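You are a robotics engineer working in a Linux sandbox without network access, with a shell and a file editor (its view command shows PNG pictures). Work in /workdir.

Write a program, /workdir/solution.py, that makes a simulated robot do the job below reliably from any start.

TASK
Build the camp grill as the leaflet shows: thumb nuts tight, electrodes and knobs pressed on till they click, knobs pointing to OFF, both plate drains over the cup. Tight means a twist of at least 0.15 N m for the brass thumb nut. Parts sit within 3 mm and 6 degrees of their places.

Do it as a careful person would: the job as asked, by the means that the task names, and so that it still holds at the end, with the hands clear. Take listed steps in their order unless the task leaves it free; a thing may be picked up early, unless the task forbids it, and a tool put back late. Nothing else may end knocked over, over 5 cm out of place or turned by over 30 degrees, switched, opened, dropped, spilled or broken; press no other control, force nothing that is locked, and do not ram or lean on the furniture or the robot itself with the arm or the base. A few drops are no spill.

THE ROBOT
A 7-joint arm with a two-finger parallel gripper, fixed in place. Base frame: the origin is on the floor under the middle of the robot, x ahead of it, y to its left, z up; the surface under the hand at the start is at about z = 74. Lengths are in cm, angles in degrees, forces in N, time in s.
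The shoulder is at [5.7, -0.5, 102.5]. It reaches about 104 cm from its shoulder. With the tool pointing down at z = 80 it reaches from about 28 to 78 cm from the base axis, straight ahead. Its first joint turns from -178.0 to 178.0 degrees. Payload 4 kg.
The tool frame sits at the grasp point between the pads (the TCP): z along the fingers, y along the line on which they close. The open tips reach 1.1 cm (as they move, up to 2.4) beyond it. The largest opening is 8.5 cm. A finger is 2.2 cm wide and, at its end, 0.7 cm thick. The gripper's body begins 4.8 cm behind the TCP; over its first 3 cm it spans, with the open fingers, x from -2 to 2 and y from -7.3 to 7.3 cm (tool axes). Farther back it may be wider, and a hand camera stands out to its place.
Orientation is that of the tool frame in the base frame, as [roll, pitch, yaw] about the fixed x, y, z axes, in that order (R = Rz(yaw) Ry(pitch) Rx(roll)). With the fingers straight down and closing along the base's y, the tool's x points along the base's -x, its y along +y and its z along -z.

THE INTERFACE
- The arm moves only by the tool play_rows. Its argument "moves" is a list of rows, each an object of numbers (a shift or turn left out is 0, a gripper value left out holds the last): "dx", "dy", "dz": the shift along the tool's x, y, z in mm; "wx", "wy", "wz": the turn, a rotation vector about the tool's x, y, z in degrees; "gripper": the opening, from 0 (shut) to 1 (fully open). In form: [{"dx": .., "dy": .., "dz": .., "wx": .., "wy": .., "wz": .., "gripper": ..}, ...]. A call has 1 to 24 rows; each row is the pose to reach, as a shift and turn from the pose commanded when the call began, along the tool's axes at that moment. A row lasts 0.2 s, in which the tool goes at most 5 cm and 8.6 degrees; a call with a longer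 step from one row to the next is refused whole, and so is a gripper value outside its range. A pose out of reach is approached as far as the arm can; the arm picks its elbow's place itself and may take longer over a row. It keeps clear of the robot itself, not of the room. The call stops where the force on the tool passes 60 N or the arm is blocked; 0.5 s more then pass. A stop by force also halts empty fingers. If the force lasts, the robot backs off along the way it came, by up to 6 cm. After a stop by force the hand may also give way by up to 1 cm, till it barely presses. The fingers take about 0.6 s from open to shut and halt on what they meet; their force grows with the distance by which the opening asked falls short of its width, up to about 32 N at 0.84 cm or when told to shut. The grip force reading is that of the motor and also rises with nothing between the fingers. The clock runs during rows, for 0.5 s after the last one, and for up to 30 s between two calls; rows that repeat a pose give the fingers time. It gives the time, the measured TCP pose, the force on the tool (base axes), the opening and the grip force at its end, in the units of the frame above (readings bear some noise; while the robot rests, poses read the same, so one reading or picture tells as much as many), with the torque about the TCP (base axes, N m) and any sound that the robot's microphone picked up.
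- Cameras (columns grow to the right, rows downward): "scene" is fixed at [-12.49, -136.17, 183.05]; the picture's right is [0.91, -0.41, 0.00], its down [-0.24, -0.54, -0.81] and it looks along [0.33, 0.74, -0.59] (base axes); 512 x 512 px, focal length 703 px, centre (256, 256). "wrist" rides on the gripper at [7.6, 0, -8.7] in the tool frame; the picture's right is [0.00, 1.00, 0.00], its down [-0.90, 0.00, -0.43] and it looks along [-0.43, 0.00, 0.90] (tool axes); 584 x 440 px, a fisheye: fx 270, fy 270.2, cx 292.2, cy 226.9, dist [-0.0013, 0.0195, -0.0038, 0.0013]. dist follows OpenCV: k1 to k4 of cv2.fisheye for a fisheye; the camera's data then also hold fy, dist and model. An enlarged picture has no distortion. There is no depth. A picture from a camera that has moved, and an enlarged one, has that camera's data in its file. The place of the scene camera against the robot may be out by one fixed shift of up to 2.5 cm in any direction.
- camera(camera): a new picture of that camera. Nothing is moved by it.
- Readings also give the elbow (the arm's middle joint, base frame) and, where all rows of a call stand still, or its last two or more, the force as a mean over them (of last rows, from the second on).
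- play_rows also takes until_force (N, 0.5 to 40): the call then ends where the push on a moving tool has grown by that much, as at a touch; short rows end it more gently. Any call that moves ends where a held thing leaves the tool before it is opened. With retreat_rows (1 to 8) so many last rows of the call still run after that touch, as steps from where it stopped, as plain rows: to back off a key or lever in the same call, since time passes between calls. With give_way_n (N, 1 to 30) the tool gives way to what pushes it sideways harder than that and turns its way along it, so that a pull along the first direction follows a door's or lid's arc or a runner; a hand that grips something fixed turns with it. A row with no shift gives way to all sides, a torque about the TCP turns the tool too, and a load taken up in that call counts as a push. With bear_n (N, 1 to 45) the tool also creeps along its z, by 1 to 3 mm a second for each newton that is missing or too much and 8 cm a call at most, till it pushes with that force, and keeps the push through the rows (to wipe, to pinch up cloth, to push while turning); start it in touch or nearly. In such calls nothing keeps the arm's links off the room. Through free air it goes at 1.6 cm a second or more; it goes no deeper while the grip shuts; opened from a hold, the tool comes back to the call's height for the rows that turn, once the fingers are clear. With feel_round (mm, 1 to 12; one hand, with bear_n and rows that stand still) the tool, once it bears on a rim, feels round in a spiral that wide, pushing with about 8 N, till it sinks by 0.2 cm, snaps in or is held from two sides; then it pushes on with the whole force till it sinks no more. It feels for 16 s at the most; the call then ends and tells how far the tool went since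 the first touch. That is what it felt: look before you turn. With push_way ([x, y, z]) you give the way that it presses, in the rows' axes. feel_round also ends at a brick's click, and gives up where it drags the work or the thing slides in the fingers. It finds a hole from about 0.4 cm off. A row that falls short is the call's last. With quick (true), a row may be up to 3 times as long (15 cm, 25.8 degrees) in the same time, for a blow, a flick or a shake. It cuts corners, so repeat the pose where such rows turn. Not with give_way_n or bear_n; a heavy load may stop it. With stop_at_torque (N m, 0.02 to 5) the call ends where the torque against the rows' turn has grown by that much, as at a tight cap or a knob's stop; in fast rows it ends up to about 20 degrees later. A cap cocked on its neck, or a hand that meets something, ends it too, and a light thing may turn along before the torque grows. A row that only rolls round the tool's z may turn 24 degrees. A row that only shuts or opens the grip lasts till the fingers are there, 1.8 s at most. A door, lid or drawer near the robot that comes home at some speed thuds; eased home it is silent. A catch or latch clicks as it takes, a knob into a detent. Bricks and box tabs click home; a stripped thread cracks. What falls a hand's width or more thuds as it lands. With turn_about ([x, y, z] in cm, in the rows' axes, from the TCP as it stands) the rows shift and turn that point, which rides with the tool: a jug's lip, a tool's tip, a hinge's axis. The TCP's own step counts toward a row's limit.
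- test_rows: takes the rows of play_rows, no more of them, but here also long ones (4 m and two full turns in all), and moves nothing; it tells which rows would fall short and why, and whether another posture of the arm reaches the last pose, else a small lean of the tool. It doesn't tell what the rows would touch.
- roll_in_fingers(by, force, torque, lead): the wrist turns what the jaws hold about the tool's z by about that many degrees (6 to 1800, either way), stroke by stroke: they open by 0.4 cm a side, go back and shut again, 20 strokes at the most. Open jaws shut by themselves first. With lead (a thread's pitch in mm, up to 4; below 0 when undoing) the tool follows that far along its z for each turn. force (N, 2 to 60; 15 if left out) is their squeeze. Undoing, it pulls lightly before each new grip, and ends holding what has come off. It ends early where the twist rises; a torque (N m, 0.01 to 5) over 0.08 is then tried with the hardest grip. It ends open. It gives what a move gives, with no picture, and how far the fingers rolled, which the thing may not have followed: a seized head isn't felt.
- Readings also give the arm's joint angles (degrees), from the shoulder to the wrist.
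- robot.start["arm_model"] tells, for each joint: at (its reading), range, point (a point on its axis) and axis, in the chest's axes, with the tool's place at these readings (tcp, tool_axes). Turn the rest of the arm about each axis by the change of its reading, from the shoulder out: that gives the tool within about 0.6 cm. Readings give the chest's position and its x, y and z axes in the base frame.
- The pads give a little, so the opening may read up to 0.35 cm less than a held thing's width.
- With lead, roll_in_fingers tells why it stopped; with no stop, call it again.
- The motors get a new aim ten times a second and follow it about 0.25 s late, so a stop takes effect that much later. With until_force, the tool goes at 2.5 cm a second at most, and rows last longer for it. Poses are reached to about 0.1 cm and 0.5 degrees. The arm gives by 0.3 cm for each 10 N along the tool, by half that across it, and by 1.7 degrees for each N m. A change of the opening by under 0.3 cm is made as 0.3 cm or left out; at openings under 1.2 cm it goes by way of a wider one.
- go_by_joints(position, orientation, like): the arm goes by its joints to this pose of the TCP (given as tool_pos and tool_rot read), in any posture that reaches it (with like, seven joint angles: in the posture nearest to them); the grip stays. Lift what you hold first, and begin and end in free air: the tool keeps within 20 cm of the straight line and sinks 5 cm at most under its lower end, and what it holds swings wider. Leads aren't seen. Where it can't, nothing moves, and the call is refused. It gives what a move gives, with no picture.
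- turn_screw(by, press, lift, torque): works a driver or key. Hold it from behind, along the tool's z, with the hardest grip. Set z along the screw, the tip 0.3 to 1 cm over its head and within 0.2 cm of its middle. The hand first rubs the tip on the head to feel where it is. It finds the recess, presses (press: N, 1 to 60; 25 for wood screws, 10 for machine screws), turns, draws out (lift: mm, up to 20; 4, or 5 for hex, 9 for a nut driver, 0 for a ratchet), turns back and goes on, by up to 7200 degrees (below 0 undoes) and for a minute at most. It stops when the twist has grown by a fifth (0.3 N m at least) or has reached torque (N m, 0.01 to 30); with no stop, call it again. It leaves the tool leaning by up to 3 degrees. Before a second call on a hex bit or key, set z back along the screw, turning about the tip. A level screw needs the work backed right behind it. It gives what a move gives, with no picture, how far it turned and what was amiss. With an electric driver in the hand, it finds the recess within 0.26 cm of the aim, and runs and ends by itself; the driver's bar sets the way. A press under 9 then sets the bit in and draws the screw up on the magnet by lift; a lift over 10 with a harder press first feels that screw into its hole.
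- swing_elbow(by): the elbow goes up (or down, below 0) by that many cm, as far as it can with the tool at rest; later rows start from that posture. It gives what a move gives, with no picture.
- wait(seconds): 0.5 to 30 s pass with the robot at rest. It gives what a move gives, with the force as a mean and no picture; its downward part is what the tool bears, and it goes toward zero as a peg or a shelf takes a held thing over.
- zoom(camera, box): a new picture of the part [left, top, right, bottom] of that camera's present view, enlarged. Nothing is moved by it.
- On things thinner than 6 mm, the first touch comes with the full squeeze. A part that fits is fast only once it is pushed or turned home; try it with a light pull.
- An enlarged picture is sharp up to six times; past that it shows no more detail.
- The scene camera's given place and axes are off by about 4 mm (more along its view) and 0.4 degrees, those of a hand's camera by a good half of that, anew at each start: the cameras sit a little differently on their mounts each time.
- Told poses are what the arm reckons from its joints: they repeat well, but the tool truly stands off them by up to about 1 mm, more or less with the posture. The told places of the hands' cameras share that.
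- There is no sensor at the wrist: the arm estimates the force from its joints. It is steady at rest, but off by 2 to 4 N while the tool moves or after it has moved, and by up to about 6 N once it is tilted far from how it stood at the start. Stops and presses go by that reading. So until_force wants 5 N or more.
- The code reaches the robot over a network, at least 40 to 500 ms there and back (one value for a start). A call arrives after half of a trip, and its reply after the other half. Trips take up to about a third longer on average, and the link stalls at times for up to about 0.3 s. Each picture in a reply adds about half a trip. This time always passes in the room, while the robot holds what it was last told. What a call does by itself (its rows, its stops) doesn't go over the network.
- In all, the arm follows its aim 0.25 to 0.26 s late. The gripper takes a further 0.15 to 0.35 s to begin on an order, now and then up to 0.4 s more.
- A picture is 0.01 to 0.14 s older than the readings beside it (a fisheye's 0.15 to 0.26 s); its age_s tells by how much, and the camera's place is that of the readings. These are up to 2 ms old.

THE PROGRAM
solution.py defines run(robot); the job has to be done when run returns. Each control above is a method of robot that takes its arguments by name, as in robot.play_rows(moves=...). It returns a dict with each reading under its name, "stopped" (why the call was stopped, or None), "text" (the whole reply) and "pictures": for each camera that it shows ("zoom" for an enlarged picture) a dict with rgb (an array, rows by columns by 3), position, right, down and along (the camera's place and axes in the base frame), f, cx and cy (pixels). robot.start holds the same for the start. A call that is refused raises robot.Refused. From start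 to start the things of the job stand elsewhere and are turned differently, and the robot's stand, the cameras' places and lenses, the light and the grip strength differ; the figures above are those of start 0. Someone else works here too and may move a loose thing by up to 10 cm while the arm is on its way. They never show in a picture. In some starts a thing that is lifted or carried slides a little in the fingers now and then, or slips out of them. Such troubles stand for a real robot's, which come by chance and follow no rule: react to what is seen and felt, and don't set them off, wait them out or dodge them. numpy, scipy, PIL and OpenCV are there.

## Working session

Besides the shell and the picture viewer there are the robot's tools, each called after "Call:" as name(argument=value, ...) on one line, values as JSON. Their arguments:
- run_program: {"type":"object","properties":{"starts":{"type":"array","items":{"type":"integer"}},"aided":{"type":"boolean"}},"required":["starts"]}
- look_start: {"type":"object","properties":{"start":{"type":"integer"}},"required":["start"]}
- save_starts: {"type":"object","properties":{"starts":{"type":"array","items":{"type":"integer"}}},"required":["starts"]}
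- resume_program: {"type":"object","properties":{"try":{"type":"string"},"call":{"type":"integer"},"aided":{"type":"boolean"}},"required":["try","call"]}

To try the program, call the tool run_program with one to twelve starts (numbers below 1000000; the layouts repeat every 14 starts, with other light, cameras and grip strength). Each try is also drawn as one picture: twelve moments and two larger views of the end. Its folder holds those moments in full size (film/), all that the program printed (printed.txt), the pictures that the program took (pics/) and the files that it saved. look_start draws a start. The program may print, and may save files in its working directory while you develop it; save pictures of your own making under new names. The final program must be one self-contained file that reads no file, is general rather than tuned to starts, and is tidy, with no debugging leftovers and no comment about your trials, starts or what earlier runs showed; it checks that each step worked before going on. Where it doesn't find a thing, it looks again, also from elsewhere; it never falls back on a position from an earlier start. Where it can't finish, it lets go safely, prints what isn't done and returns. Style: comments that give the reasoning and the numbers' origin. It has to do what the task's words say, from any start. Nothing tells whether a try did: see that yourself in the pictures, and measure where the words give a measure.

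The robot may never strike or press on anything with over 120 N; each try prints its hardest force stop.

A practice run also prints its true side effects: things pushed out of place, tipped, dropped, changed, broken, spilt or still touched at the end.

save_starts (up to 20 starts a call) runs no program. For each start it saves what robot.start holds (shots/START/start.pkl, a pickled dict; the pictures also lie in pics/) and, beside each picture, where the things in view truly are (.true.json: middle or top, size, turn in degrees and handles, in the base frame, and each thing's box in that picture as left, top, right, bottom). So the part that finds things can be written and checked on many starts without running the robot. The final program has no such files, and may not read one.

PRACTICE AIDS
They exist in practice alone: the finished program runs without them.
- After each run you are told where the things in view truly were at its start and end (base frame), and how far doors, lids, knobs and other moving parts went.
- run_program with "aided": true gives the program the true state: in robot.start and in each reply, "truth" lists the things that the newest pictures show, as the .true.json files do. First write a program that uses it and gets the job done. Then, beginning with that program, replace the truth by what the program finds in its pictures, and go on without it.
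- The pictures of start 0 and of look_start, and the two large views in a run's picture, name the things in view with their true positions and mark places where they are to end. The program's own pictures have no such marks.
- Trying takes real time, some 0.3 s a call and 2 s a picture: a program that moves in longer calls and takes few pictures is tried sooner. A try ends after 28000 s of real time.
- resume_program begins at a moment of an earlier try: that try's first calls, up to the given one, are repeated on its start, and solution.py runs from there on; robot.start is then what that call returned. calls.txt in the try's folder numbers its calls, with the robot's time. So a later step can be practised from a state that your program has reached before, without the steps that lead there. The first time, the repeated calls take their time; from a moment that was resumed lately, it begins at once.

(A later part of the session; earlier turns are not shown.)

```bash
cd /workdir && cat src/d_finder.py src/e_world.py
```

```text
# ---------------------------------------------------------------- finding things by colour, in views laid flat

def ramp(x, low, high):
    return np.clip((x - low) / (high - low), 0, 1)


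def outline_of(picture, solids, T):
    """A mask of the pixels that these solids cover."""
    mask = np.zeros(picture.rgb.shape[:2], np.uint8)
    for solid in solids:
        ends = solid.corners[:, None], solid.corners[None]
        points = np.concatenate([(ends[0] + (ends[1] - ends[0]) * t).reshape(-1, 3) for t in (0.25, 0.5, 1)]) \
            if len(solid.corners) <= 12 else solid.corners
        cv2.fillConvexPoly(mask, cv2.convexHull(picture.pixel(apply(T, points)).clip(-3000, 3000).astype(np.int32)), 1)
    return mask


def log_colours(picture):
    r, g, b = np.log(picture.rgb.astype(np.float32) + 3).transpose(2, 0, 1)
    return g, r - g, b - g


def wood_colour(pictures):
    """The table's colour: that of the lighter half of all warm pixels, as the floor is of a darker wood."""
    g, red, blue = np.concatenate([np.reshape(log_colours(p), (3, -1))[:, ::7] for p in pictures], axis=1)
    warm = (red - blue > 0.45) & (blue < -0.25)
    warm &= g >= np.median(g[warm])
    return np.median([g[warm], red[warm], blue[warm]], axis=1)


def colours_of(picture, shown, wood):
    """Each pixel's share in a few colour classes, judged against the table's wood so that light and cast drop out.

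    In logarithms against that wood, anything grey has 0.4 more blue and 0.2 less red than green,
    the box's paint 0.45 less red, brass 0.2 to 0.6 less blue, and the black plates 1.1 less of all.
    """
    g, red, blue = (a - float(b) for a, b in zip(log_colours(picture), wood))
    weight = (shown & (abs(red) < 0.08) & (abs(blue) < 0.1)) * np.exp(5 * g).clip(0, 1.5)
    near = [cv2.blur(cv2.blur(x, (81, 81)), (81, 81)) for x in (weight * g, weight)]
    light = g - near[0] / (near[1] + 0.02)
    detail = g - cv2.blur(g, (11, 11))
    neutral, brass, dim = ramp(blue, 0.13, 0.28), ramp(-blue, 0.07, 0.22) * ramp(-red, -0.3, -0.2), ramp(-light, 0.4, 0.75)
    green = ramp(-red, 0.28, 0.38) * ramp(-blue, -0.5, -0.4)
    return {'wood': (1 - neutral) * (1 - brass) * (1 - dim) * ramp(-red, -0.16, -0.08), 'brass': brass, 'green': green,
            'neutral': neutral * (1 - green), 'grey': neutral * (1 - green) * (1 - dim), 'dark': dim * ramp(blue, 0.05, 0.2) * (1 - green),
            'white': neutral * ramp(light, -0.1, 0.12), 'red': ramp(red, 0.12, 0.35),
            'hole': ramp(-detail, 0.15, 0.5), 'shine': ramp(detail, 0.05, 0.3) * ramp(blue, 0.05, 0.2), 'brightness': g}


def patch(x0, x1, y0, y1, count=4):
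    return np.array([(x, y) for x in np.linspace(x0, x1, count) for y in np.linspace(y0, y1, count)])


def frame(x, y0, y1):
    return np.array([p for p in patch(-x, x, y0, y1, 7) if abs(p[0]) == x or p[1] in (y0, y1)])


def ring(r, y=0.0):
    return circle(0, y, 0, r, 12)[:, :2]


def flanks(x, y0, y1):
    return np.array([(s * x, y) for s in (-1, 1) for y in np.linspace(y0, y1, 8)])


def rails(half, *ys):
    return np.array([(x, y) for x in np.linspace(-half, half, 12) for y in ys])


# How each thing looks from above: the height at which to lay the views flat, the step of the search (cm, degrees),
# and regions of its own frame with the colour that they show (~ for "anything but"). The first one holds the origin.
LOOKS = {
    'box': (5.0, 1.0, 6, [('neutral', patch(-13, 13, -4, 10)), ('green', patch(-14, -4, -11.5, -7)), ('green', patch(4, 14, -11.5, -7))]),
    'leaflet': (0.3, 0.5, 3, [('grey', rails(20, 0.5)), ('grey', patch(-19, 19, 1, 9, 7)), ('~neutral', rails(20, -0.9))]),
    'plate': (2.0, 0.75, 6, [('dark', patch(-6.9, 6.9, -7.6, 8.8, 7)), ('~dark', frame(8.9, -9.6, 10.8))]),
    'tent': (1.4, 0.5, 10, [('neutral', patch(-2, 2, -4.3, 4.3)), ('dark', patch(-2, 2, -4.3, 4.3)), ('~neutral', frame(3.2, -5.7, 5.7))]),
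    'knob': (2.7, 0.25, 10, [('neutral', patch(-1, 1, -1, 0.1)), ('red', patch(-0.1, 0.1, 0.55, 0.9, 2)), ('dark', patch(-0.2, 0.2, -1.3, 0, 3)),
                             ('grey', flanks(1.15, -0.5, 0.5))]),
    'burner': (1.7, 0.25, 4, [('neutral', patch(-0.3, 0.3, -5.5, 6.6, 9)), ('~neutral', flanks(1.8, -6, 6.5)), ('~neutral', patch(0, 0, 8, 8.5, 2))]),
    'cup': (3.5, 0.25, 10, [('neutral', patch(-2.4, 2.4, -1.5, 1.5)), ('~neutral', frame(3.6, -2.7, 2.7)), ('shine', frame(2.66, -1.76, 1.76))]),
    'full rack': (8.55, 0.25, 2, [('shine', rails(4.3, 0)), ('shine', rails(4.3, RACK_PITCH)), ('shine', rails(7.2, -RACK_PITCH)),
                               ('~shine', rails(4.3, -4.4, -2.6, -0.9, 0.9, 2.6, 4.4)), ('~shine', flanks(7, 0, 0))]),
    'back guard': (8.55, 0.25, 2, [('shine', rails(7.2, 0)), ('~shine', rails(7.2, -0.9, 0.9))]),
    'side guard': (8.55, 0.25, 3, [('shine', rails(4.3, 0)), ('~shine', rails(4.3, -0.9, 0.9)), ('~shine', flanks(7, -0.1, 0.1))]),
    'block': (1.8, 0.25, 5, [('wood', patch(-1.2, 1.2, -1.2, 1.2)), ('hole', ring(0.12) + (BLOCK_HOLE_X, 0)), ('hole', ring(0.12) - (BLOCK_HOLE_X, 0)),
                             ('wood', frame(3.5, -1.3, 1.3))]),
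    'nut': (1.7, 0.25, 360, [('brass', ring(0.7)), ('~brass', ring(2.2)), ('~neutral', ring(0.8))]),
    'electrode': (0.9, 0.25, 15, [('white', patch(-0.3, 0.3, 0.25, 1.5)), ('~neutral', flanks(1.3, -1, 2)), ('neutral', patch(0, 0, -0.8, -0.2, 3)),
                                  ('~white', ring(2.6, 0.5))]),
}
CELL = 0.25


class Overview:
    """Wrist pictures of a stretch of the table, from which things are picked out one by one."""

    def __init__(self, pictures, low, high, level, wood):
        self.pictures, self.low, self.level = pictures, np.array(low[:2], float), level
        self.size = np.ceil(np.subtract(high[:2], low[:2])).astype(int)
        self.shown = []
        for picture in pictures:
            rows, columns = np.indices(picture.rgb.shape[:2])
            # A fisheye picture is black beyond about 64 degrees from its axis.
            shown = np.hypot(columns - picture.centre[0], rows - picture.centre[1]) < (9 if picture.dist is None else 1.08) * picture.focal[0]
            for shape, T, _ in picture.blockers:
                ahead = [s for s in shape.solids if apply(inv(picture.pose) @ T, s.corners)[:, 2].min() > 0.5]
                shown &= cv2.dilate(outline_of(picture, ahead, T), np.ones((7, 7))) == 0
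            self.shown.append(shown)
            picture.colours = colours_of(picture, shown, wood)
        self.area = np.ones(self.size * round(1 / CELL), bool)

    def remove(self, thing):
        """Blanks a thing that is accounted for, so that no other is found in its place."""
        for picture, shown in zip(self.pictures, self.shown):
            picture.blockers.append((thing.shape, thing.pose, 0))
            covered = cv2.findNonZero(outline_of(picture, thing.shape.solids, thing.pose))
            if covered is not None:
                shown &= cv2.dilate(cv2.fillConvexPoly(np.zeros(shown.shape, np.uint8), cv2.convexHull(covered), 1), np.ones((5, 5))) == 0

    def flat(self, names, height):
        """Maps (x by y) of these colours at a height over the table; near and steep views count most."""
        x, y = np.meshgrid(*(a + 0.5 + np.arange(n) for a, n in zip(self.low, self.size)), indexing='ij')
        points = np.stack([x, y, np.full(x.shape, self.level + height)], -1)
        maps, total = {name: 0 for name in names}, 1e-4
        for picture, shown in zip(self.pictures, self.shown):
            pixels, weight = (cv2.resize(a.astype(np.float32), self.area.shape[::-1]) for a in
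                              (picture.pixel(points), (40 / np.linalg.norm(points - picture.eye, axis=-1)) ** 8))
            weight = weight * picture.inside(pixels, 2) * (sample(shown.astype(np.uint8), pixels) > 0)
            total = total + weight
            maps = {name: maps[name] + weight * sample(picture.colours[name], pixels) for name in names}
        return {name: (maps[name] / total * self.area).astype(np.float32) for name in names}

    def table(self):
        """The corners of the rectangle round the large, light, even stretches of wood."""
        maps = self.flat(['wood', 'brightness'], 0)
        step = cv2.morphologyEx(cv2.blur(maps['brightness'], (3, 3)), cv2.MORPH_GRADIENT, np.ones((5, 5)))
        wood = cv2.morphologyEx(((maps['wood'] > 0.6) & (step < 0.15)).astype(np.uint8), cv2.MORPH_OPEN, np.ones((9, 9)))
        _, labels, stats, _ = cv2.connectedComponentsWithStats(wood)
        large = 1 + np.flatnonzero(stats[1:, cv2.CC_STAT_AREA] > 0.1 * stats[1:, cv2.CC_STAT_AREA].max())
        bright = np.array([np.percentile(maps['brightness'][labels == i], 80) for i in large])
        large = large[bright > bright.max() - 0.3]
        corners = cv2.boxPoints(cv2.minAreaRect(cv2.findNonZero(np.isin(labels, large).astype(np.uint8))))
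        return self.low + CELL * corners[:, ::-1]

    def keep_to(self, corners):
        cells = np.rint((corners - self.low) / CELL)[:, ::-1].astype(np.int32)
        self.area = cv2.fillConvexPoly(np.zeros(self.area.shape, np.uint8), cells, 1) > 0

    def bare_places(self):
        """Points, 2 cm apart, round which the table is plain wood for 3 cm."""
        maps = self.flat(['wood', 'brightness'], 0)
        step = cv2.morphologyEx(cv2.blur(maps['brightness'], (3, 3)), cv2.MORPH_GRADIENT, np.ones((5, 5)))
        plain = cv2.erode(((maps['wood'] > 0.7) & (step < 0.11)).astype(np.uint8), np.ones((25, 25)))
        return lifted(self.low + 8 * CELL * np.argwhere(plain[::8, ::8]), self.level)

    def candidates(self, look, most):
        """The best places for a look, as (score, pose on the table)."""
        height, step, turn, regions = LOOKS[look]
        maps = self.flat({name.lstrip('~') for name, _ in regions}, height)
        stride = round(step / CELL)
        seeds = cv2.blur(maps[regions[0][0]], (5, 5))[::stride, ::stride]
        if look == 'block':
            seeds = seeds * cv2.dilate(maps['hole'], np.ones((19, 19)))
        places = np.argwhere(seeds > 0.25 * seeds.max() + 0.01) * stride
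        if not len(places):
            return []
        yaws = np.arange(0, 360, turn)
        scores = np.ones((len(places), len(yaws)), np.float32)
        for name, points in regions:
            offsets = np.array([points @ rot(EZ, yaw)[:2, :2].T for yaw in yaws]) / CELL
            live = np.nonzero(scores > 0.3 * scores.max())
            mean = np.concatenate([sample(maps[name.lstrip('~')], (places[i, None] + offsets[j])[..., ::-1]).mean(1) for i, j in
                                   zip(*(np.array_split(k, 1 + len(k) // 30000) for k in live))])
            kept = scores[live] * (1 - mean if name[0] == '~' else mean)
            scores[:] = 0
            scores[live] = kept
            if not kept.any():
                return []
        best, found = scores.max(1), []
        while len(found) < most and best.max() > 0:
            i = best.argmax()
            found.append((float(best[i]), flat_pose(*(self.low + CELL * (places[i] + 0.5)), self.level, yaws[scores[i].argmax()])))
            apart = (places - places[i]) * CELL @ found[-1][1][:2, :2]
            best[(np.abs(apart) < np.abs(regions[0][1]).max(0) + 1.8).all(1)] = 0
        return found


# ---------------------------------------------------------------- from a likely place to a thing with a pose

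class Thing:
    def __init__(self, kind, T):
        self.kind, self.shape, self.pose = kind, SHAPES[kind], T
        self.placed = False

    @property
    def middle(self):
        return apply(self.pose, self.shape.middle)

    @property
    def corners(self):
        return apply(self.pose, self.shape.corners)

    def freedom(self, shift, turn):
        """How it may be off while it rests: burners also slope and roll a little; guards lean 3 degrees, and slide in their slots."""
        own = {'burner': [(0, 0, 0.06, 0, 0, 0), (0, 0, 0, 1, 0, 0), (0, 0, 0, 0, 4, 0)],
               'guard': [(0, -0.21, 0, 3, 0, 0), (0.6, 0, 0, 0, 0, 0)]}.get(self.kind.split()[-1], np.zeros((0, 6)))
        return np.r_[on_table(shift, turn), in_axes(self.pose, own)]


def in_axes(T, twists):
    return (np.reshape(twists, (-1, 2, 3)) @ T[:3, :3].T).reshape(-1, 6)


LYING = pose(rot(EX, -90), (0, 0, 0.65))  # an electrode on its side, pin along y
HALF_TURNS = [flat_pose(0, 0, 0, yaw) for yaw in (0, 180)]
IN_RACK = [('rack', np.eye(4))] + [(kind, flat_pose(0, i * RACK_PITCH, RACK_FLOOR))
                                   for i, kind in ((-1, 'back guard'), (0, 'side guard'), (1, 'side guard'))]

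# What a look may turn out to be: kinds with their poses in the look's frame.
READINGS = {
    'plate': [(kind, flat_pose(0, 0.6, 0, yaw) @ flat_pose(0, -0.6, 0)) for kind in ('flat plate', 'ribbed plate') for yaw in (0, 90, 180, 270)],
    'full rack': [('full rack', turn) for turn in HALF_TURNS],
    'back guard': [('back guard', flat_pose(0, 0, RACK_FLOOR))],
    'side guard': [('side guard', flat_pose(0, 0, RACK_FLOOR))],
    'burner': [('burner', flat_pose(0, 0.3, 0) @ turn @ rest) for turn in HALF_TURNS for rest in (flat_pose(0, 0, 0.9), pose(rot(EX, 4), (0, 0, 1.5)))],
    'nut': [('nut', flat_pose(0, 0, 0, yaw)) for yaw in (0, 30)],
    'electrode': [('electrode', flat_pose(0, 0.9, 0) @ turn @ flat_pose(0, -0.9, 0) @ LYING) for turn in HALF_TURNS],
}
# How far a look's place and turn may be off (cm, degrees): long things slide along their look.
VAGUE = {'box': (0.8, 3), 'leaflet': (1.5, 2), 'plate': (0.6, 3), 'burner': (0.7, 2), 'full rack': (0.7, 2), 'nut': (0.3, 12),
         'knob': (0.3, 12), 'electrode': (0.3, 10)}
OUTLINE = {'plate': lambda p: (np.abs(p[:, 2] - 1.3) > 0.25) | (np.abs(p[:, 0]) > 6.2) | (p[:, 1] < -7)}  # all but the faint ribs


def lifted(points, z):
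    return np.c_[points, np.full(len(points), z)]


# Small spots that tell a thing's front from its back, and the plates apart: drain lip, brass ring, pointer, shank.
SIGNS = {
    'flat plate': [('dark', lifted(patch(5.3, 6.7, -9.2, -8.7), 1.12))],
    'ribbed plate': [('dark', lifted(patch(-6.7, -5.3, -9.2, -8.7), 1.12))],
    'burner': [('~neutral', lifted(patch(-0.2, 0.2, -6.8, -6.45), 0.92)), ('neutral', lifted(flanks(0.7, 4.4, 6.4), 0.22))],
    'knob': [('red', lifted(patch(-0.08, 0.08, 0.55, 0.95), 2.77))],
    'electrode': [('neutral', lifted(patch(-0.1, 0.1, -0.34, -0.34), -0.6)), ('neutral', lifted(patch(-0.1, 0.1, -0.34, -0.34), -0.9)),
                  ('~neutral', lifted(flanks(0.35, -0.1, -0.1), 2.5))],
}


def signs_shown(thing, pictures):
    """A factor from 0.2 to 1 for each of the thing's signs; a sign that no picture shows counts half."""
    factor = 1.0
    for name, spots in SIGNS.get(thing.kind, ()):
        seen, points = [0.5], apply(thing.pose, spots)
        for picture in pictures:
            pixels = picture.pixel(points)
            free = picture.inside(pixels) & ~picture.blocked(points) & ~thing.shape.hides(spots, apply(inv(thing.pose), picture.eye))
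            seen += list(sample(picture.colours[name.lstrip('~')], pixels[None])[0][free])
        factor *= 0.2 + 0.8 * (1 - np.mean(seen) if name[0] == '~' else np.mean(seen))
    if 'plate' in thing.kind:
        # The ribs are faint: from afar a fifth of their edges show, against a thirtieth by chance on the flat plate.
        ribs = ramp(support([Edges(SHAPES['ribbed plate'], thing.pose, p, 0, 900, lambda q: ~OUTLINE['plate'](q)) for p in pictures[:3]]), 0.04, 0.13)
        factor *= 0.3 + 0.7 * (ribs if thing.kind == 'ribbed plate' else 1 - ribs)
    return factor


def best_views(pictures, thing, most):
    middle = thing.middle[None]
    views = [p for p in pictures if p.inside(p.pixel(middle), 8)[0] and not p.blocked(middle)[0]]
    return sorted(views, key=lambda p: np.linalg.norm(p.eye - middle))[:most]


def recognise(overview, look, count):
    """The best `count` things with this look, by their colours and by how their edges fit, each with its score."""
    found = []
    for colour, T in overview.candidates(look, count + 2):
        if len(found) >= count and colour < 0.5 * found[count - 1][2]:
            break
        tried = []
        for kind, rest in READINGS.get(look, [(look, np.eye(4))]):
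            thing = Thing(kind, T @ rest)
            views = best_views(overview.pictures, thing, 4)
            thing.pose, shown = fit(thing.shape, thing.pose, views[:3], thing.freedom(*VAGUE.get(look, (0.4, 5))), keep=OUTLINE.get(look))
            tried.append((shown * signs_shown(thing, views), thing))
        shown, thing = max(tried, key=lambda x: x[0])
        found.append((shown * np.sqrt(colour), thing, colour))
    chosen = []
    for score, thing, _ in sorted(found, key=lambda x: -x[0]):
        if all(np.linalg.norm((thing.middle - other.middle)[:2]) > 1.5 for _, other in chosen):
            chosen.append((score, thing))
    return chosen[:count]


# ---------------------------------------------------------------- what stands where, and what the hand may touch

def cloud(shape, spacing):
    """Points all over a shape, from the lines between the corners of each solid."""
    points = []
    for solid in shape.solids:
        corners = solid.corners[::1 + len(solid.corners) // 40]
        shares = np.linspace(0, 1, int(2 * solid.radius / spacing) + 2)[:, None, None, None]
        points.append((corners[:, None] * shares + corners[None] * (1 - shares)).reshape(-1, 3))
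    points = np.concatenate(points)
    cells, first = np.unique(np.floor(points / spacing), axis=0, return_index=True)
    return np.r_[points[first], shape.corners]


@functools.lru_cache(64)
def finger_cloud(opening):
    return cloud(Shape(hand_shape(opening).solids[1:], (), 5.0), 0.45)


@functools.lru_cache(16)
def thing_cloud(kind):
    return cloud(SHAPES[kind], 1.5)


WRIST_CLOUD = cloud(WRIST, 1.5)


class Relief:
    """The height of everything on the table, as maps in which the things are grown sideways by a few margins."""
    CELL, LOW, SIZE = 0.2, np.array([-60.0, -120.0]), (950, 1200)
    MARGINS = (0.8, 0.4, 0.0)

    def __init__(self, things, level):
        self.level = level
        heights = np.full(self.SIZE, level, np.float32)
        for thing in things:
            for solid in thing.shape.solids:
                cells = (apply(thing.pose, solid.corners)[:, :2] - self.LOW) / self.CELL
                (i0, j0), (i1, j1) = np.clip([cells.min(0), cells.max(0) + 2], 0, self.SIZE).astype(int)
                normals = solid.planes[:, :3] @ thing.pose[:3, :3].T
                room = (normals @ thing.pose[:3, 3] - solid.planes[:, 3] + 0.03
                        - (self.LOW + self.CELL * np.mgrid[i0:i1, j0:j1].transpose(1, 2, 0)) @ normals[:, :2].T)
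                slope = np.where(np.abs(normals[:, 2]) < 1e-4, 1e-4, normals[:, 2])
                top, bottom = (room / slope)[..., slope > 0].min(-1), (room / slope)[..., slope < 0].max(-1)
                heights[i0:i1, j0:j1] = np.maximum(heights[i0:i1, j0:j1], np.where(top > bottom, top, level))
        self.maps = {margin: cv2.dilate(heights, cv2.getStructuringElement(cv2.MORPH_ELLIPSE, (2 * round(margin / self.CELL) + 1,) * 2))
                     for margin in (*self.MARGINS, 1.6)}

    def above(self, points, margin):
        """How far the lowest of these points is above what lies under it."""
        i, j = np.clip(np.rint((points[:, :2] - self.LOW) / self.CELL), 0, np.subtract(self.SIZE, 1)).astype(int).T
        return float((points[:, 2] - self.maps[margin][i, j]).min())

    def room(self, T, opening):
        """The margin that the fingers have round them at this pose, or None where the hand would touch."""
        wrist = apply(T, WRIST_CLOUD)
        # The low wooden stands, up to 2 cm high, may be missing from the maps.
        if wrist[:, 2].min() > self.level + 2 and self.above(wrist, 0.8) > 0.2:
            fingers = apply(T, finger_cloud(round(opening, 1)))
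            return next((margin for margin in self.MARGINS if self.above(fingers, margin) > -0.02), None)


# What is on the table besides the box, the large things first: they are found most surely, and hide the others.
KIT = {'leaflet': 1, 'flat plate': 1, 'ribbed plate': 1, 'back guard': 1, 'side guard': 2, 'tent': 2, 'knob': 2, 'burner': 2, 'cup': 1,
       'block': 1, 'nut': 2, 'electrode': 2}
GUARDS = ('back guard', 'side guard')
# Under these scores, about a third of what the thing itself gets, a find is taken for clutter.
LIKELY = collections.defaultdict(lambda: 0.18, {'full rack': 0.06, 'side guard': 0.25, 'back guard': 0.25, 'knob': 0.1, 'cup': 0.08, 'nut': 0.12,
                                                'electrode': 0.06})


class World:
    def __init__(self, box, wood, overview):
        self.box, self.level, self.wood = box, box.pose[2, 3], wood
        self.things = [box]
        self.misses = []  # places where a part was thought to be and was not
        self.table = overview.table()
        overview.keep_to(self.table)
        self.bare = overview.bare_places()

    def all(self, kind):
        return [thing for thing in self.things if thing.kind == kind]

    def loose(self, kinds):
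        return [thing for thing in self.things if thing.kind in kinds and not thing.placed]

    def lacks(self, kind):
        return KIT[kind] - len(self.all(kind))

    def doubt(self, thing):
        return sum(np.linalg.norm(thing.middle - miss) < 1.5 for miss in self.misses)

    def relief(self, *without):
        return Relief([thing for thing in self.things if thing not in without], self.level)

    def take_stock(self, overview):
        """Adds to the list those of the missing things that an overview shows."""
        overview.keep_to(self.table)
        for thing in self.things:
            if thing.kind != 'rack':
                overview.remove(thing)
        for kind in filter(self.lacks, KIT):
            look = 'plate' if 'plate' in kind else 'full rack' if kind == 'back guard' and self.lacks('side guard') == 2 else kind
            found = recognise(overview, look, (2 if look == 'plate' else self.lacks(kind)) + bool(self.misses))
            for score, thing in sorted(((score * 0.6 ** self.doubt(thing), thing) for score, thing in found), key=lambda x: -x[0]):
                log('found', thing.kind, thing.pose[:2, 3], heading(thing.pose[:3, 0]), score)
                if score > LIKELY[look] and self.lacks(kind if look == 'full rack' else thing.kind):
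                    overview.remove(thing)
                    if look == 'full rack':
                        self.things = [t for t in self.things if t.kind != 'rack'] + [Thing(part, thing.pose @ T) for part, T in IN_RACK]
                    else:
                        self.things.append(thing)


def route(model, relief, start, goal, opening, load=None):
    """Finely spaced poses from start to goal: up, round the robot and down, as low and as direct as is clear.

    load holds the points of a carried thing in the tool frame.
    """
    a, b = model.polar(start), model.polar(goal)
    points = np.r_[WRIST_CLOUD, finger_cloud(round(opening, 1))[::6], np.zeros((0, 3)) if load is None else load]
    # Near its ends the way may be as tight as the ends themselves are.
    ends = [(T, min(1.5, relief.above(apply(T, points), 1.6)) - 0.1) for T in (start, goal)]
    far = max(a[1], b[1])
    radii = [far] + [r for r in (far - 3, 64, 52, 42) if 40 < r < far]
    for rise, radius in sorted(itertools.product((0, 1.5, 3, 6, 10, 15, 22), radii), key=lambda x: x[0] + (far - x[1]) / 2):
        tops = [np.r_[v[0], min(v[1], radius), max(a[2], b[2]) + rise, v[3:]] for v in (a, b)]
        for top in tops:
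            top[3:5] *= 1 if radius > min(60, far - 1) else 0.4
        stops = [a, *tops, b]
        path = [start] + [model.from_polar(u + (v - u) * t) for u, v in zip(stops, stops[1:])
                          for t in np.linspace(0, 1, int(np.abs((v - u) / [2, 1.5, 1.5, 3, 3, 6]).max()) + 2)[1:]]
        least = min(0, model.ease(start), model.ease(goal)) - 1
        if all(model.ease(T) > least and relief.above(apply(T, points), 1.6) >
               min([1.5] + [gap for end, gap in ends if np.linalg.norm((T - end)[:2, 3]) < 1]) for T in path):
            return path
    raise Trouble('there is no clear way')
```

```bash
cd /workdir && cat src/f_plans.py src/z_run.py probe_part.py build.py
```

```text
# ---------------------------------------------------------------- grasps, and the moves that take a thing to its place

class Grasp:
    """A tool pose in a thing's frame, on a part of it that is `width` across. `cost` ranks it among the others."""

    def __init__(self, point, camera_heading, lean, width, lowest, cost=0.0, rest=np.eye(4), final=True, roll=0.0, slack=0.9):
        # A lean turns the tool about the closing line, above 0 with the camera up. The pads' lowest corner comes down
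        # to `lowest`, and the stretch of the pads that lies at the point's height is centred on the point.
        R = hand_down(camera_heading) @ rot(EY, lean)
        end, ahead = tip(width), towards(camera_heading)
        outline = np.array([(-1.1, 0, end - PAD_LENGTH), (-1.1, 0, end), (1.1, 0, end), (1.1, 0, end - PAD_LENGTH)]) @ R.T
        outline = np.linspace(outline, np.roll(outline, -1, axis=0), 80).reshape(-1, 3)
        lift = lowest - outline[:, 2].min()
        along = outline[np.abs(outline[:, 2] + lift - point[2]) < 0.03] @ ahead
        place = np.array([point[0], point[1], lift]) - (along.min() + along.max()) / 2 * ahead
        self.pose = inv(rest) @ turned(pose(R, place), rot(ahead, roll), np.array(point))
        self.width, self.final, self.roll = width, final, abs(roll)
        self.gap = width + slack  # the opening on the way in and out
        self.cost = cost + abs(lean) / 10 + abs(roll) / 3


def plate_grasps(s):
    """A side wall is pinched down to the plate's floor, abreast of its weight. The inner one is free only for the first plate."""
    walls = [((-s * 7.4, 0.6, 1.9), 90, 0), ((s * 7.4, 0.6, 1.9), 90, 6)] + [((0, 9.35, 1.9), 0, 10)] * (s > 0)  # ribs run up to the back wall
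    return [Grasp(point, way + turn, lean, 0.35, 1.1, cost + abs(lean) / 10)
            for point, way, cost in walls for turn in (0, 180) for lean in (0, 10, -10, 20, 30)]


def guard_grasps():
    return [Grasp((-lean / 15, 0, 7.0), 0, lean, 0.3, 6.0, abs(lean) / 30) for lean in (0, 15, -15, 30, 40)]


# Grasps that are not `final` cannot set the part into the grill; they serve to fetch it from afar or to turn it.
GRASPS = {
    'burner': [Grasp((0, y, 0), way, lean, 1.8, lowest, cost + (y < -1) * 2 + (way < 0) * 2, roll=roll) for y in (-0.9, -3) for way in (90, -90)
               for lean in (0, -12, 12, -25, 25) for roll, lowest, cost in ((0, -0.65, 0), (0, -0.4, 1), (-6, -0.4, 1), (6, -0.4, 1))],
    'nut': [Grasp((0, 0, 1.5), 0, 0, 2.15, 0.95)] + [Grasp((0, 0, 1.3), 0, lean, 2.15, 0.3, final=False) for lean in (-15, 15, 30, 42, 54)],
    # Lying, the electrode is taken from over its pin, so that the hand is still above it once it stands.
    'electrode': [Grasp((0, y, 0.65), -90 * np.sign(lean), lean, 1.3, 0.12, cost - abs(lean) / 10, LYING)
                  for lean, y, cost in ((-40, 1.2, 1), (-35, 1.25, 1.5), (50, 1.05, 1), (57, 1.05, 1.5))] +
                 [Grasp((0, 0.85, 0.65), way, lean, 1.3, 0.15, 0, LYING, False) for way in (90, -90) for lean in (0, -15, 15, 30, 42)] +
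                 [Grasp((0, 0, 1.0), 0, lean, 1.3, 0.3) for lean in (0, 12, 24)] +
                 [Grasp((0, 0.85, 0.65), way, 0, 1.3, 0.35, 0, LYING, False, roll) for way in (90, -90) for roll in (-10, 10)],
    'tent': [Grasp((0, y, 0.7), 90, lean, 4.82, lowest, abs(y) / 2 + cost, slack=slack) for y in (0, -1.6, 1.6) for lean in (0, -12, 15, 30)
             for lowest, slack, cost in ((0.15, 1.0, 0), (0.4, 0.6, 4))],
    'knob': [Grasp((0, -0.1, 2.3), way, lean, 1.14, 1.78, final=abs(lean) < 20) for way in (90, -90) for lean in (0, 15, 30)] +
            [Grasp((0, 0, 0.6), way, lean, 3.82, 0.15, 2, final=False) for way in range(0, 360, 45) for lean in (0, 20, 35, 48)],
    'cup': [Grasp((0, 0, 2.8), 90, lean, 5.6, 1.9, final=lean < 20) for lean in (0, 15)] +
           [Grasp((0, 0, 2.5), way, lean, width, 1.5, 1, final=False) for way, width in ((90, 5.6), (0, 3.8)) for lean in (0, 20, 35, 48)],
    'flat plate': plate_grasps(1), 'ribbed plate': plate_grasps(-1),
    'back guard': guard_grasps(), 'side guard': guard_grasps(),
    # One of the rack's outer cheeks, with the pads' tips stopping short of the guard behind it.
    'rack': [Grasp((x, y, 1.4), 90, lean, 1.6, 0.15) for x in (-4, 4) for lean, y in ((30, -5.15), (42, -5.3))],
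}
# How many turns about its own z leave a thing the same.
TWINS = {'nut': 6, 'electrode': 24, 'tent': 2, 'cup': 2, 'back guard': 2, 'side guard': 2, 'rack': 2}
HOVER = 7.0

# One pick and place. `base` is the box or the wooden block where the part ends up in one of them, and None on the table.
Move = collections.namedtuple('Move', 'grasp start end base')


def holds(model, relief, kind, place, final=False):
    """For each grasp that works on a thing at this place: its cost there, and the twin of the pose that goes with it."""
    count, found = TWINS.get(kind, 1), {}
    # A guard has 5 degrees of play in its clips; leaning it by 3 lets the arm reach 2 cm further.
    twins = [(place @ pose(rot(EZ, 360 * k / count) @ rot(EX, lean)), abs(lean)) for k in range(count)
             for lean in ((0, -3, 3) if final and 'guard' in kind else (0,))]
    for index, grasp in enumerate(GRASPS[kind]):
        for T, extra in twins if grasp.final or not final else ():
            tool = T @ grasp.pose
            if abs(angle(tool[:3, 1], EZ) - 90) > grasp.roll + 7.5 or tool[2, 2] > -0.5:
                continue
            ease = min(model.ease(tool), model.ease(shifted(tool, HOVER * EZ)))
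            room = relief.room(tool, grasp.gap) if ease > 0 else None
            if room is not None:
                cost = grasp.cost / 2 + extra + 4 * (0.8 - room) + max(0, 25 - ease) / 6 + abs(model.polar(tool)[5]) / 300
                found[index] = min(found.get(index, (99, None)), (cost, T), key=lambda x: x[0])
    return found


def resting_places(world, model, relief, thing):
    """Where a thing may be set down on its way, to be taken afresh: on bare table in easy reach, or an electrode in the block."""
    reach = np.linalg.norm((world.bare - model.column)[:, :2], axis=1)
    order = np.argsort(np.abs(reach - 56) + 0.15 * np.linalg.norm(world.bare - thing.middle, axis=1))
    rest = LYING if thing.kind == 'electrode' else flat_pose(0, 0, -thing.shape.corners[:, 2].min())
    spots = []
    for spot in world.bare[order] if 'guard' not in thing.kind else ():
        round_it = np.concatenate([circle(*spot[:2], world.level + 0.1, r) for r in np.arange(0, thing.shape.radius + 3, 1.5)])
        if len(spots) < 3 and all(np.linalg.norm(spot - other) > 9 for other in spots) and relief.above(round_it, 1.6) > 0:
            spots.append(spot)
    places = [(flat_pose(*spot, heading(spot - model.column) + yaw) @ rest, None) for spot in spots for yaw in range(0, 360, 45)]
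    # Slanting pads reach a little below the electrode's shoulder, so it is left to sink the last bit by itself.
    holes = [(stand.pose @ flat_pose(x, 0, BLOCK_TOP + 0.5), stand) for stand in world.all('block') for x in (-BLOCK_HOLE_X, BLOCK_HOLE_X)]
    return places + [(T, stand) for T, stand in holes if thing.kind == 'electrode' and relief.above(T[None, :3, 3], 0.4) > 0]


def plan(world, model, thing, goal):
    """The cheapest chain of moves that brings a thing to its goal, as (cost, moves); each move costs 6 by itself."""
    relief = world.relief(thing)
    here, there = holds(model, relief, thing.kind, thing.pose), holds(model, relief, thing.kind, goal, True)

    def joined(so_far, taken, set_down, base):
        cost, i = min(((taken[i][0] + set_down[i][0] + 6, i) for i in taken if i in set_down), default=(np.inf, None))
        return so_far[0] + cost, [] if i is None else so_far[1] + [Move(GRASPS[thing.kind][i], taken[i][1], set_down[i][1], base)]

    def cheapest(chains):
        return min(chains, key=lambda chain: chain[0])

    best = joined((0, []), here, there, world.box)
    if best[0] > 13 and here and there:
        stops = [(holds(model, relief, thing.kind, T), base) for T, base in resting_places(world, model, relief, thing)]
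        once = [joined((0, []), here, *stop) for stop in stops]
        twice = [cheapest(joined(chain, before[0], *stop) for chain, before in zip(once, stops)) for stop in stops]
        best = cheapest([best] + [joined(chain, stop[0], there, world.box) for chain, stop in zip(once + twice, stops * 2)])
    return best if np.isfinite(best[0]) else (np.inf, [])


def pair_up(world, model, places):
    """Pairs the loose parts of a step with its open places, as (cost, part, index of the place); 99 stands for no way."""
    loose = world.loose(dict(places))
    costs = {(thing, i): min(99, plan(world, model, thing, world.box.pose @ T)[0])
             for thing in loose for i, (kind, T) in enumerate(places) if thing.kind == kind}
    pairings = [[(costs.get((thing, i), 999), thing, i) for i, thing in enumerate(order)] for order in itertools.permutations(loose, len(places))]
    return sorted(min(pairings, key=lambda pairs: sum(pair[0] for pair in pairs)), key=lambda pair: pair[0])


def nearer_place(world, model, rack, guards):
    """The shortest clear slide of the rack after which the hand reaches all of its guards, as a move."""
    relief = world.relief(rack, *guards)
    here = holds(model, relief, 'rack', rack.pose)
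    points = np.concatenate([apply(thing.pose, thing_cloud(thing.kind)) for thing in [rack] + guards]) + 0.1 * EZ
    home = heading(model.column - rack.middle)
    slides = itertools.product(range(6, 27, 2), range(-75, 76, 15), range(-45, 46, 15))
    for far, way, turn in sorted(slides, key=lambda x: x[0] + abs(x[2]) / 4 + abs(x[1]) / 50):
        T = shifted(turned(rack.pose, rot(EZ, turn), rack.middle), far * towards(home + way))
        if all(any(model.ease(shifted(T @ inv(rack.pose) @ guard.pose @ half @ grasp.pose, 3 * EZ)) > 8
                   for grasp in GRASPS[guard.kind][:3] for half in HALF_TURNS) for guard in guards[::-1]) and \
                all(relief.above(apply(between(rack.pose, T, t) @ inv(rack.pose), points), 1.6) > 0 for t in np.linspace(0.3, 1, 8)):
            there = holds(model, relief, 'rack', T)
            for i in sorted(here, key=lambda i: here[i][0]):
                if i in there:
                    return Move(GRASPS['rack'][i], here[i][1], T @ inv(rack.pose) @ here[i][1], None)
    raise Trouble('the rack cannot be brought into reach')


# The leaflet's steps 2 to 9: the parts of each, with their poses in the box's frame.
STEPS = {
    'burners on their studs': [('burner', flat_pose(s * BURNER_X, STUD_Y - TAB_HOLE_Y, BURNER_Z)) for s in (-1, 1)],
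    'thumb nuts tight': [('nut', flat_pose(s * BURNER_X, STUD_Y, BURNER_Z + 0.2)) for s in (-1, 1)],
    'electrodes clicked in': [('electrode', flat_pose(s * SOCKET_X, SOCKET_Y, SOCKET_TOP)) for s in (-1, 1)],
    'heat tents on their saddles': [('tent', flat_pose(s * BURNER_X, 0.11, SADDLE_TOP)) for s in (-1, 1)],
    'knobs clicked on at OFF': [('knob', flat_pose(s * STEM_X, STEM_Y, DECK_TOP + 0.53)) for s in (-1, 1)],
    'drip cup in its recess': [('cup', flat_pose(0, RECESS_Y, RECESS_FLOOR))],
    'plates draining over the cup': [(kind, flat_pose(s * 7.7, 2.08, RIM_TOP - 0.8)) for kind, s in (('flat plate', -1), ('ribbed plate', 1))],
    'wind guards in their clips': [('back guard', flat_pose(0, BACK_SLOT_Y, CLIP_FLOOR))] +
                                  [('side guard', flat_pose(s * SIDE_SLOT_X, SIDE_SLOT_Y, CLIP_FLOOR, 90)) for s in (-1, 1)],
}


def run(robot):
    job, open_places = Job(robot), {step: list(places) for step, places in STEPS.items()}
    try:
        job.survey()
        for places in open_places.values():
            while places:
                job.persist(job.fill_one, places)
        if job.way_back:
            job.persist(job.return_rack)
        job.rise(12)
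        print('The grill is built.')
    except (Trouble, robot.Refused) as trouble:
        print(f'Stopped, as {trouble}. Not done:', '; '.join(step for step, places in open_places.items() if places) or 'rack put back')
        if job.world:
            job.free_hand()


# ---- dev harness
import pickle, traceback, time
class Proxy:
    def __init__(s,r): s.r=r; s.n=0; s.start=r.start; s.Refused=r.Refused
    def __getattr__(s,k):
        f=getattr(s.r,k)
        def g(**a):
            s.n+=1; r=f(**a)
            if k not in('zoom','camera'): open('replies.txt','a').write(f"[{s.n}] {k} {len(a.get('moves',()))} { {x:y for x,y in a.items() if x not in ('moves','position','like','orientation')} } {line(r)}\n")
            return r
        return g
P=None
def fmt(x):
    if isinstance(x,(float,np.floating)): return f'{x:.2f}'
    if isinstance(x,(tuple,list,np.ndarray)): return '('+' '.join(fmt(y) for y in x)+')'
    return str(x)
def log(*a):
    t=f'[{P.n}] '+' '.join(map(fmt,a)); open('log.txt','a').write(t+'\n')
    if a[0]=='TROUBLE': print(t[:90],flush=True)
def line(r):
    extra=[l[:110].replace('the force on the tool changed by as much as was asked; the commanded pose now lies on the row','F') for l in r['text'].split('\n') if not l.split(':')[0] in ('clock','tool_pos','tool_rot','ft_force','ft_torque','grip_width','gripper_force','joint angles','elbow','chest position','chest axes','mean force') and not l.startswith('joints allow')]
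    return ' '.join(map(fmt,(r['clock'],r['tool_pos'],r['tool_rot'],'F',r['ft_force'],'T',r['ft_torque'],'w',r['grip_width'],'J',np.round(r['joint angles']).astype(int),extra)))
def brief(arm):
    r=arm.reply; return ' '.join(map(fmt,('t',r['clock'],'z',r['tool_pos'][2],'F',r['ft_force'],'Tz',r['ft_torque'][2],'w',r['grip_width'],'heard'*('heard' in r['text']),'S'*bool(r['stopped']))))
_fit=fit; LAST={}
def fit(shape,T,pictures,*a,**k):
    r=_fit(shape,T,pictures,*a,**k)
    if len(pictures)<3 and all(p.dist is None for p in pictures):
        name=[n for n,s in SHAPES.items() if s is shape]
        for p in pictures:
            LAST[P.n]=LAST.get(P.n,0)+1
            if LAST[P.n]>8: continue
            im=(255*(p.rgb/255.)**.7).astype(np.uint8)[...,::-1].copy(); e=Edges(shape,r[0],p,0,5000,k.get('keep'))
            for (u,v),s in zip(e.pixels,e.support()): cv2.circle(im,(int(u*16),int(v*16)),12,(0,255,0) if s>.4 else (255,0,255),-1,cv2.LINE_AA,4)
            cv2.imwrite(f'o{P.n:04d}_{LAST[P.n]}_{(name+["x"])[0].replace(" ","")}.jpg',im)
    return r
_locate=Scout.locate
def locate(self,thing,T,pictures,freedom,pivot=None,*a,**k):
    r=_locate(self,thing,T,pictures,freedom,pivot,*a,**k)
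    names={id(s):n for n,s in SHAPES.items()}
    pickle.dump((P.n,thing.kind,T,freedom,pivot,r,self.arm.pose,self.arm.width,[(p.told,p.mount,[(names.get(id(s)),B,g) for s,B,g in p.blockers]) for p in pictures]),open('fits.pkl','ab'))
    return r
Scout.locate=locate
_run=run
def run(robot):
    global P
    P=Proxy(robot); t0=time.time()
    for i,k in list(enumerate(STEPS)):
        if ONLY and i+2 not in ONLY: del STEPS[k]
    try: _run(P)
    except Exception: traceback.print_exc()
    print('calls',P.n,'real',round(time.time()-t0),'cpu',round(time.process_time()))
import sys,glob,re
src=''.join(open(f).read() for f in sorted(glob.glob('/workdir/src/[a-z]_*.py')))
if sys.argv[1]=='dev':
    src+=open('/workdir/probe_part.py').read()+f'ONLY={[int(x) for x in sys.argv[2:]]}\n'
else:
    src=re.sub(r'^ *log\(.*\n','',src,flags=re.M)
compile(src,'solution.py','exec'); open('/workdir/solution.py','w').write(src); print(len(src.splitlines()),'lines')
```

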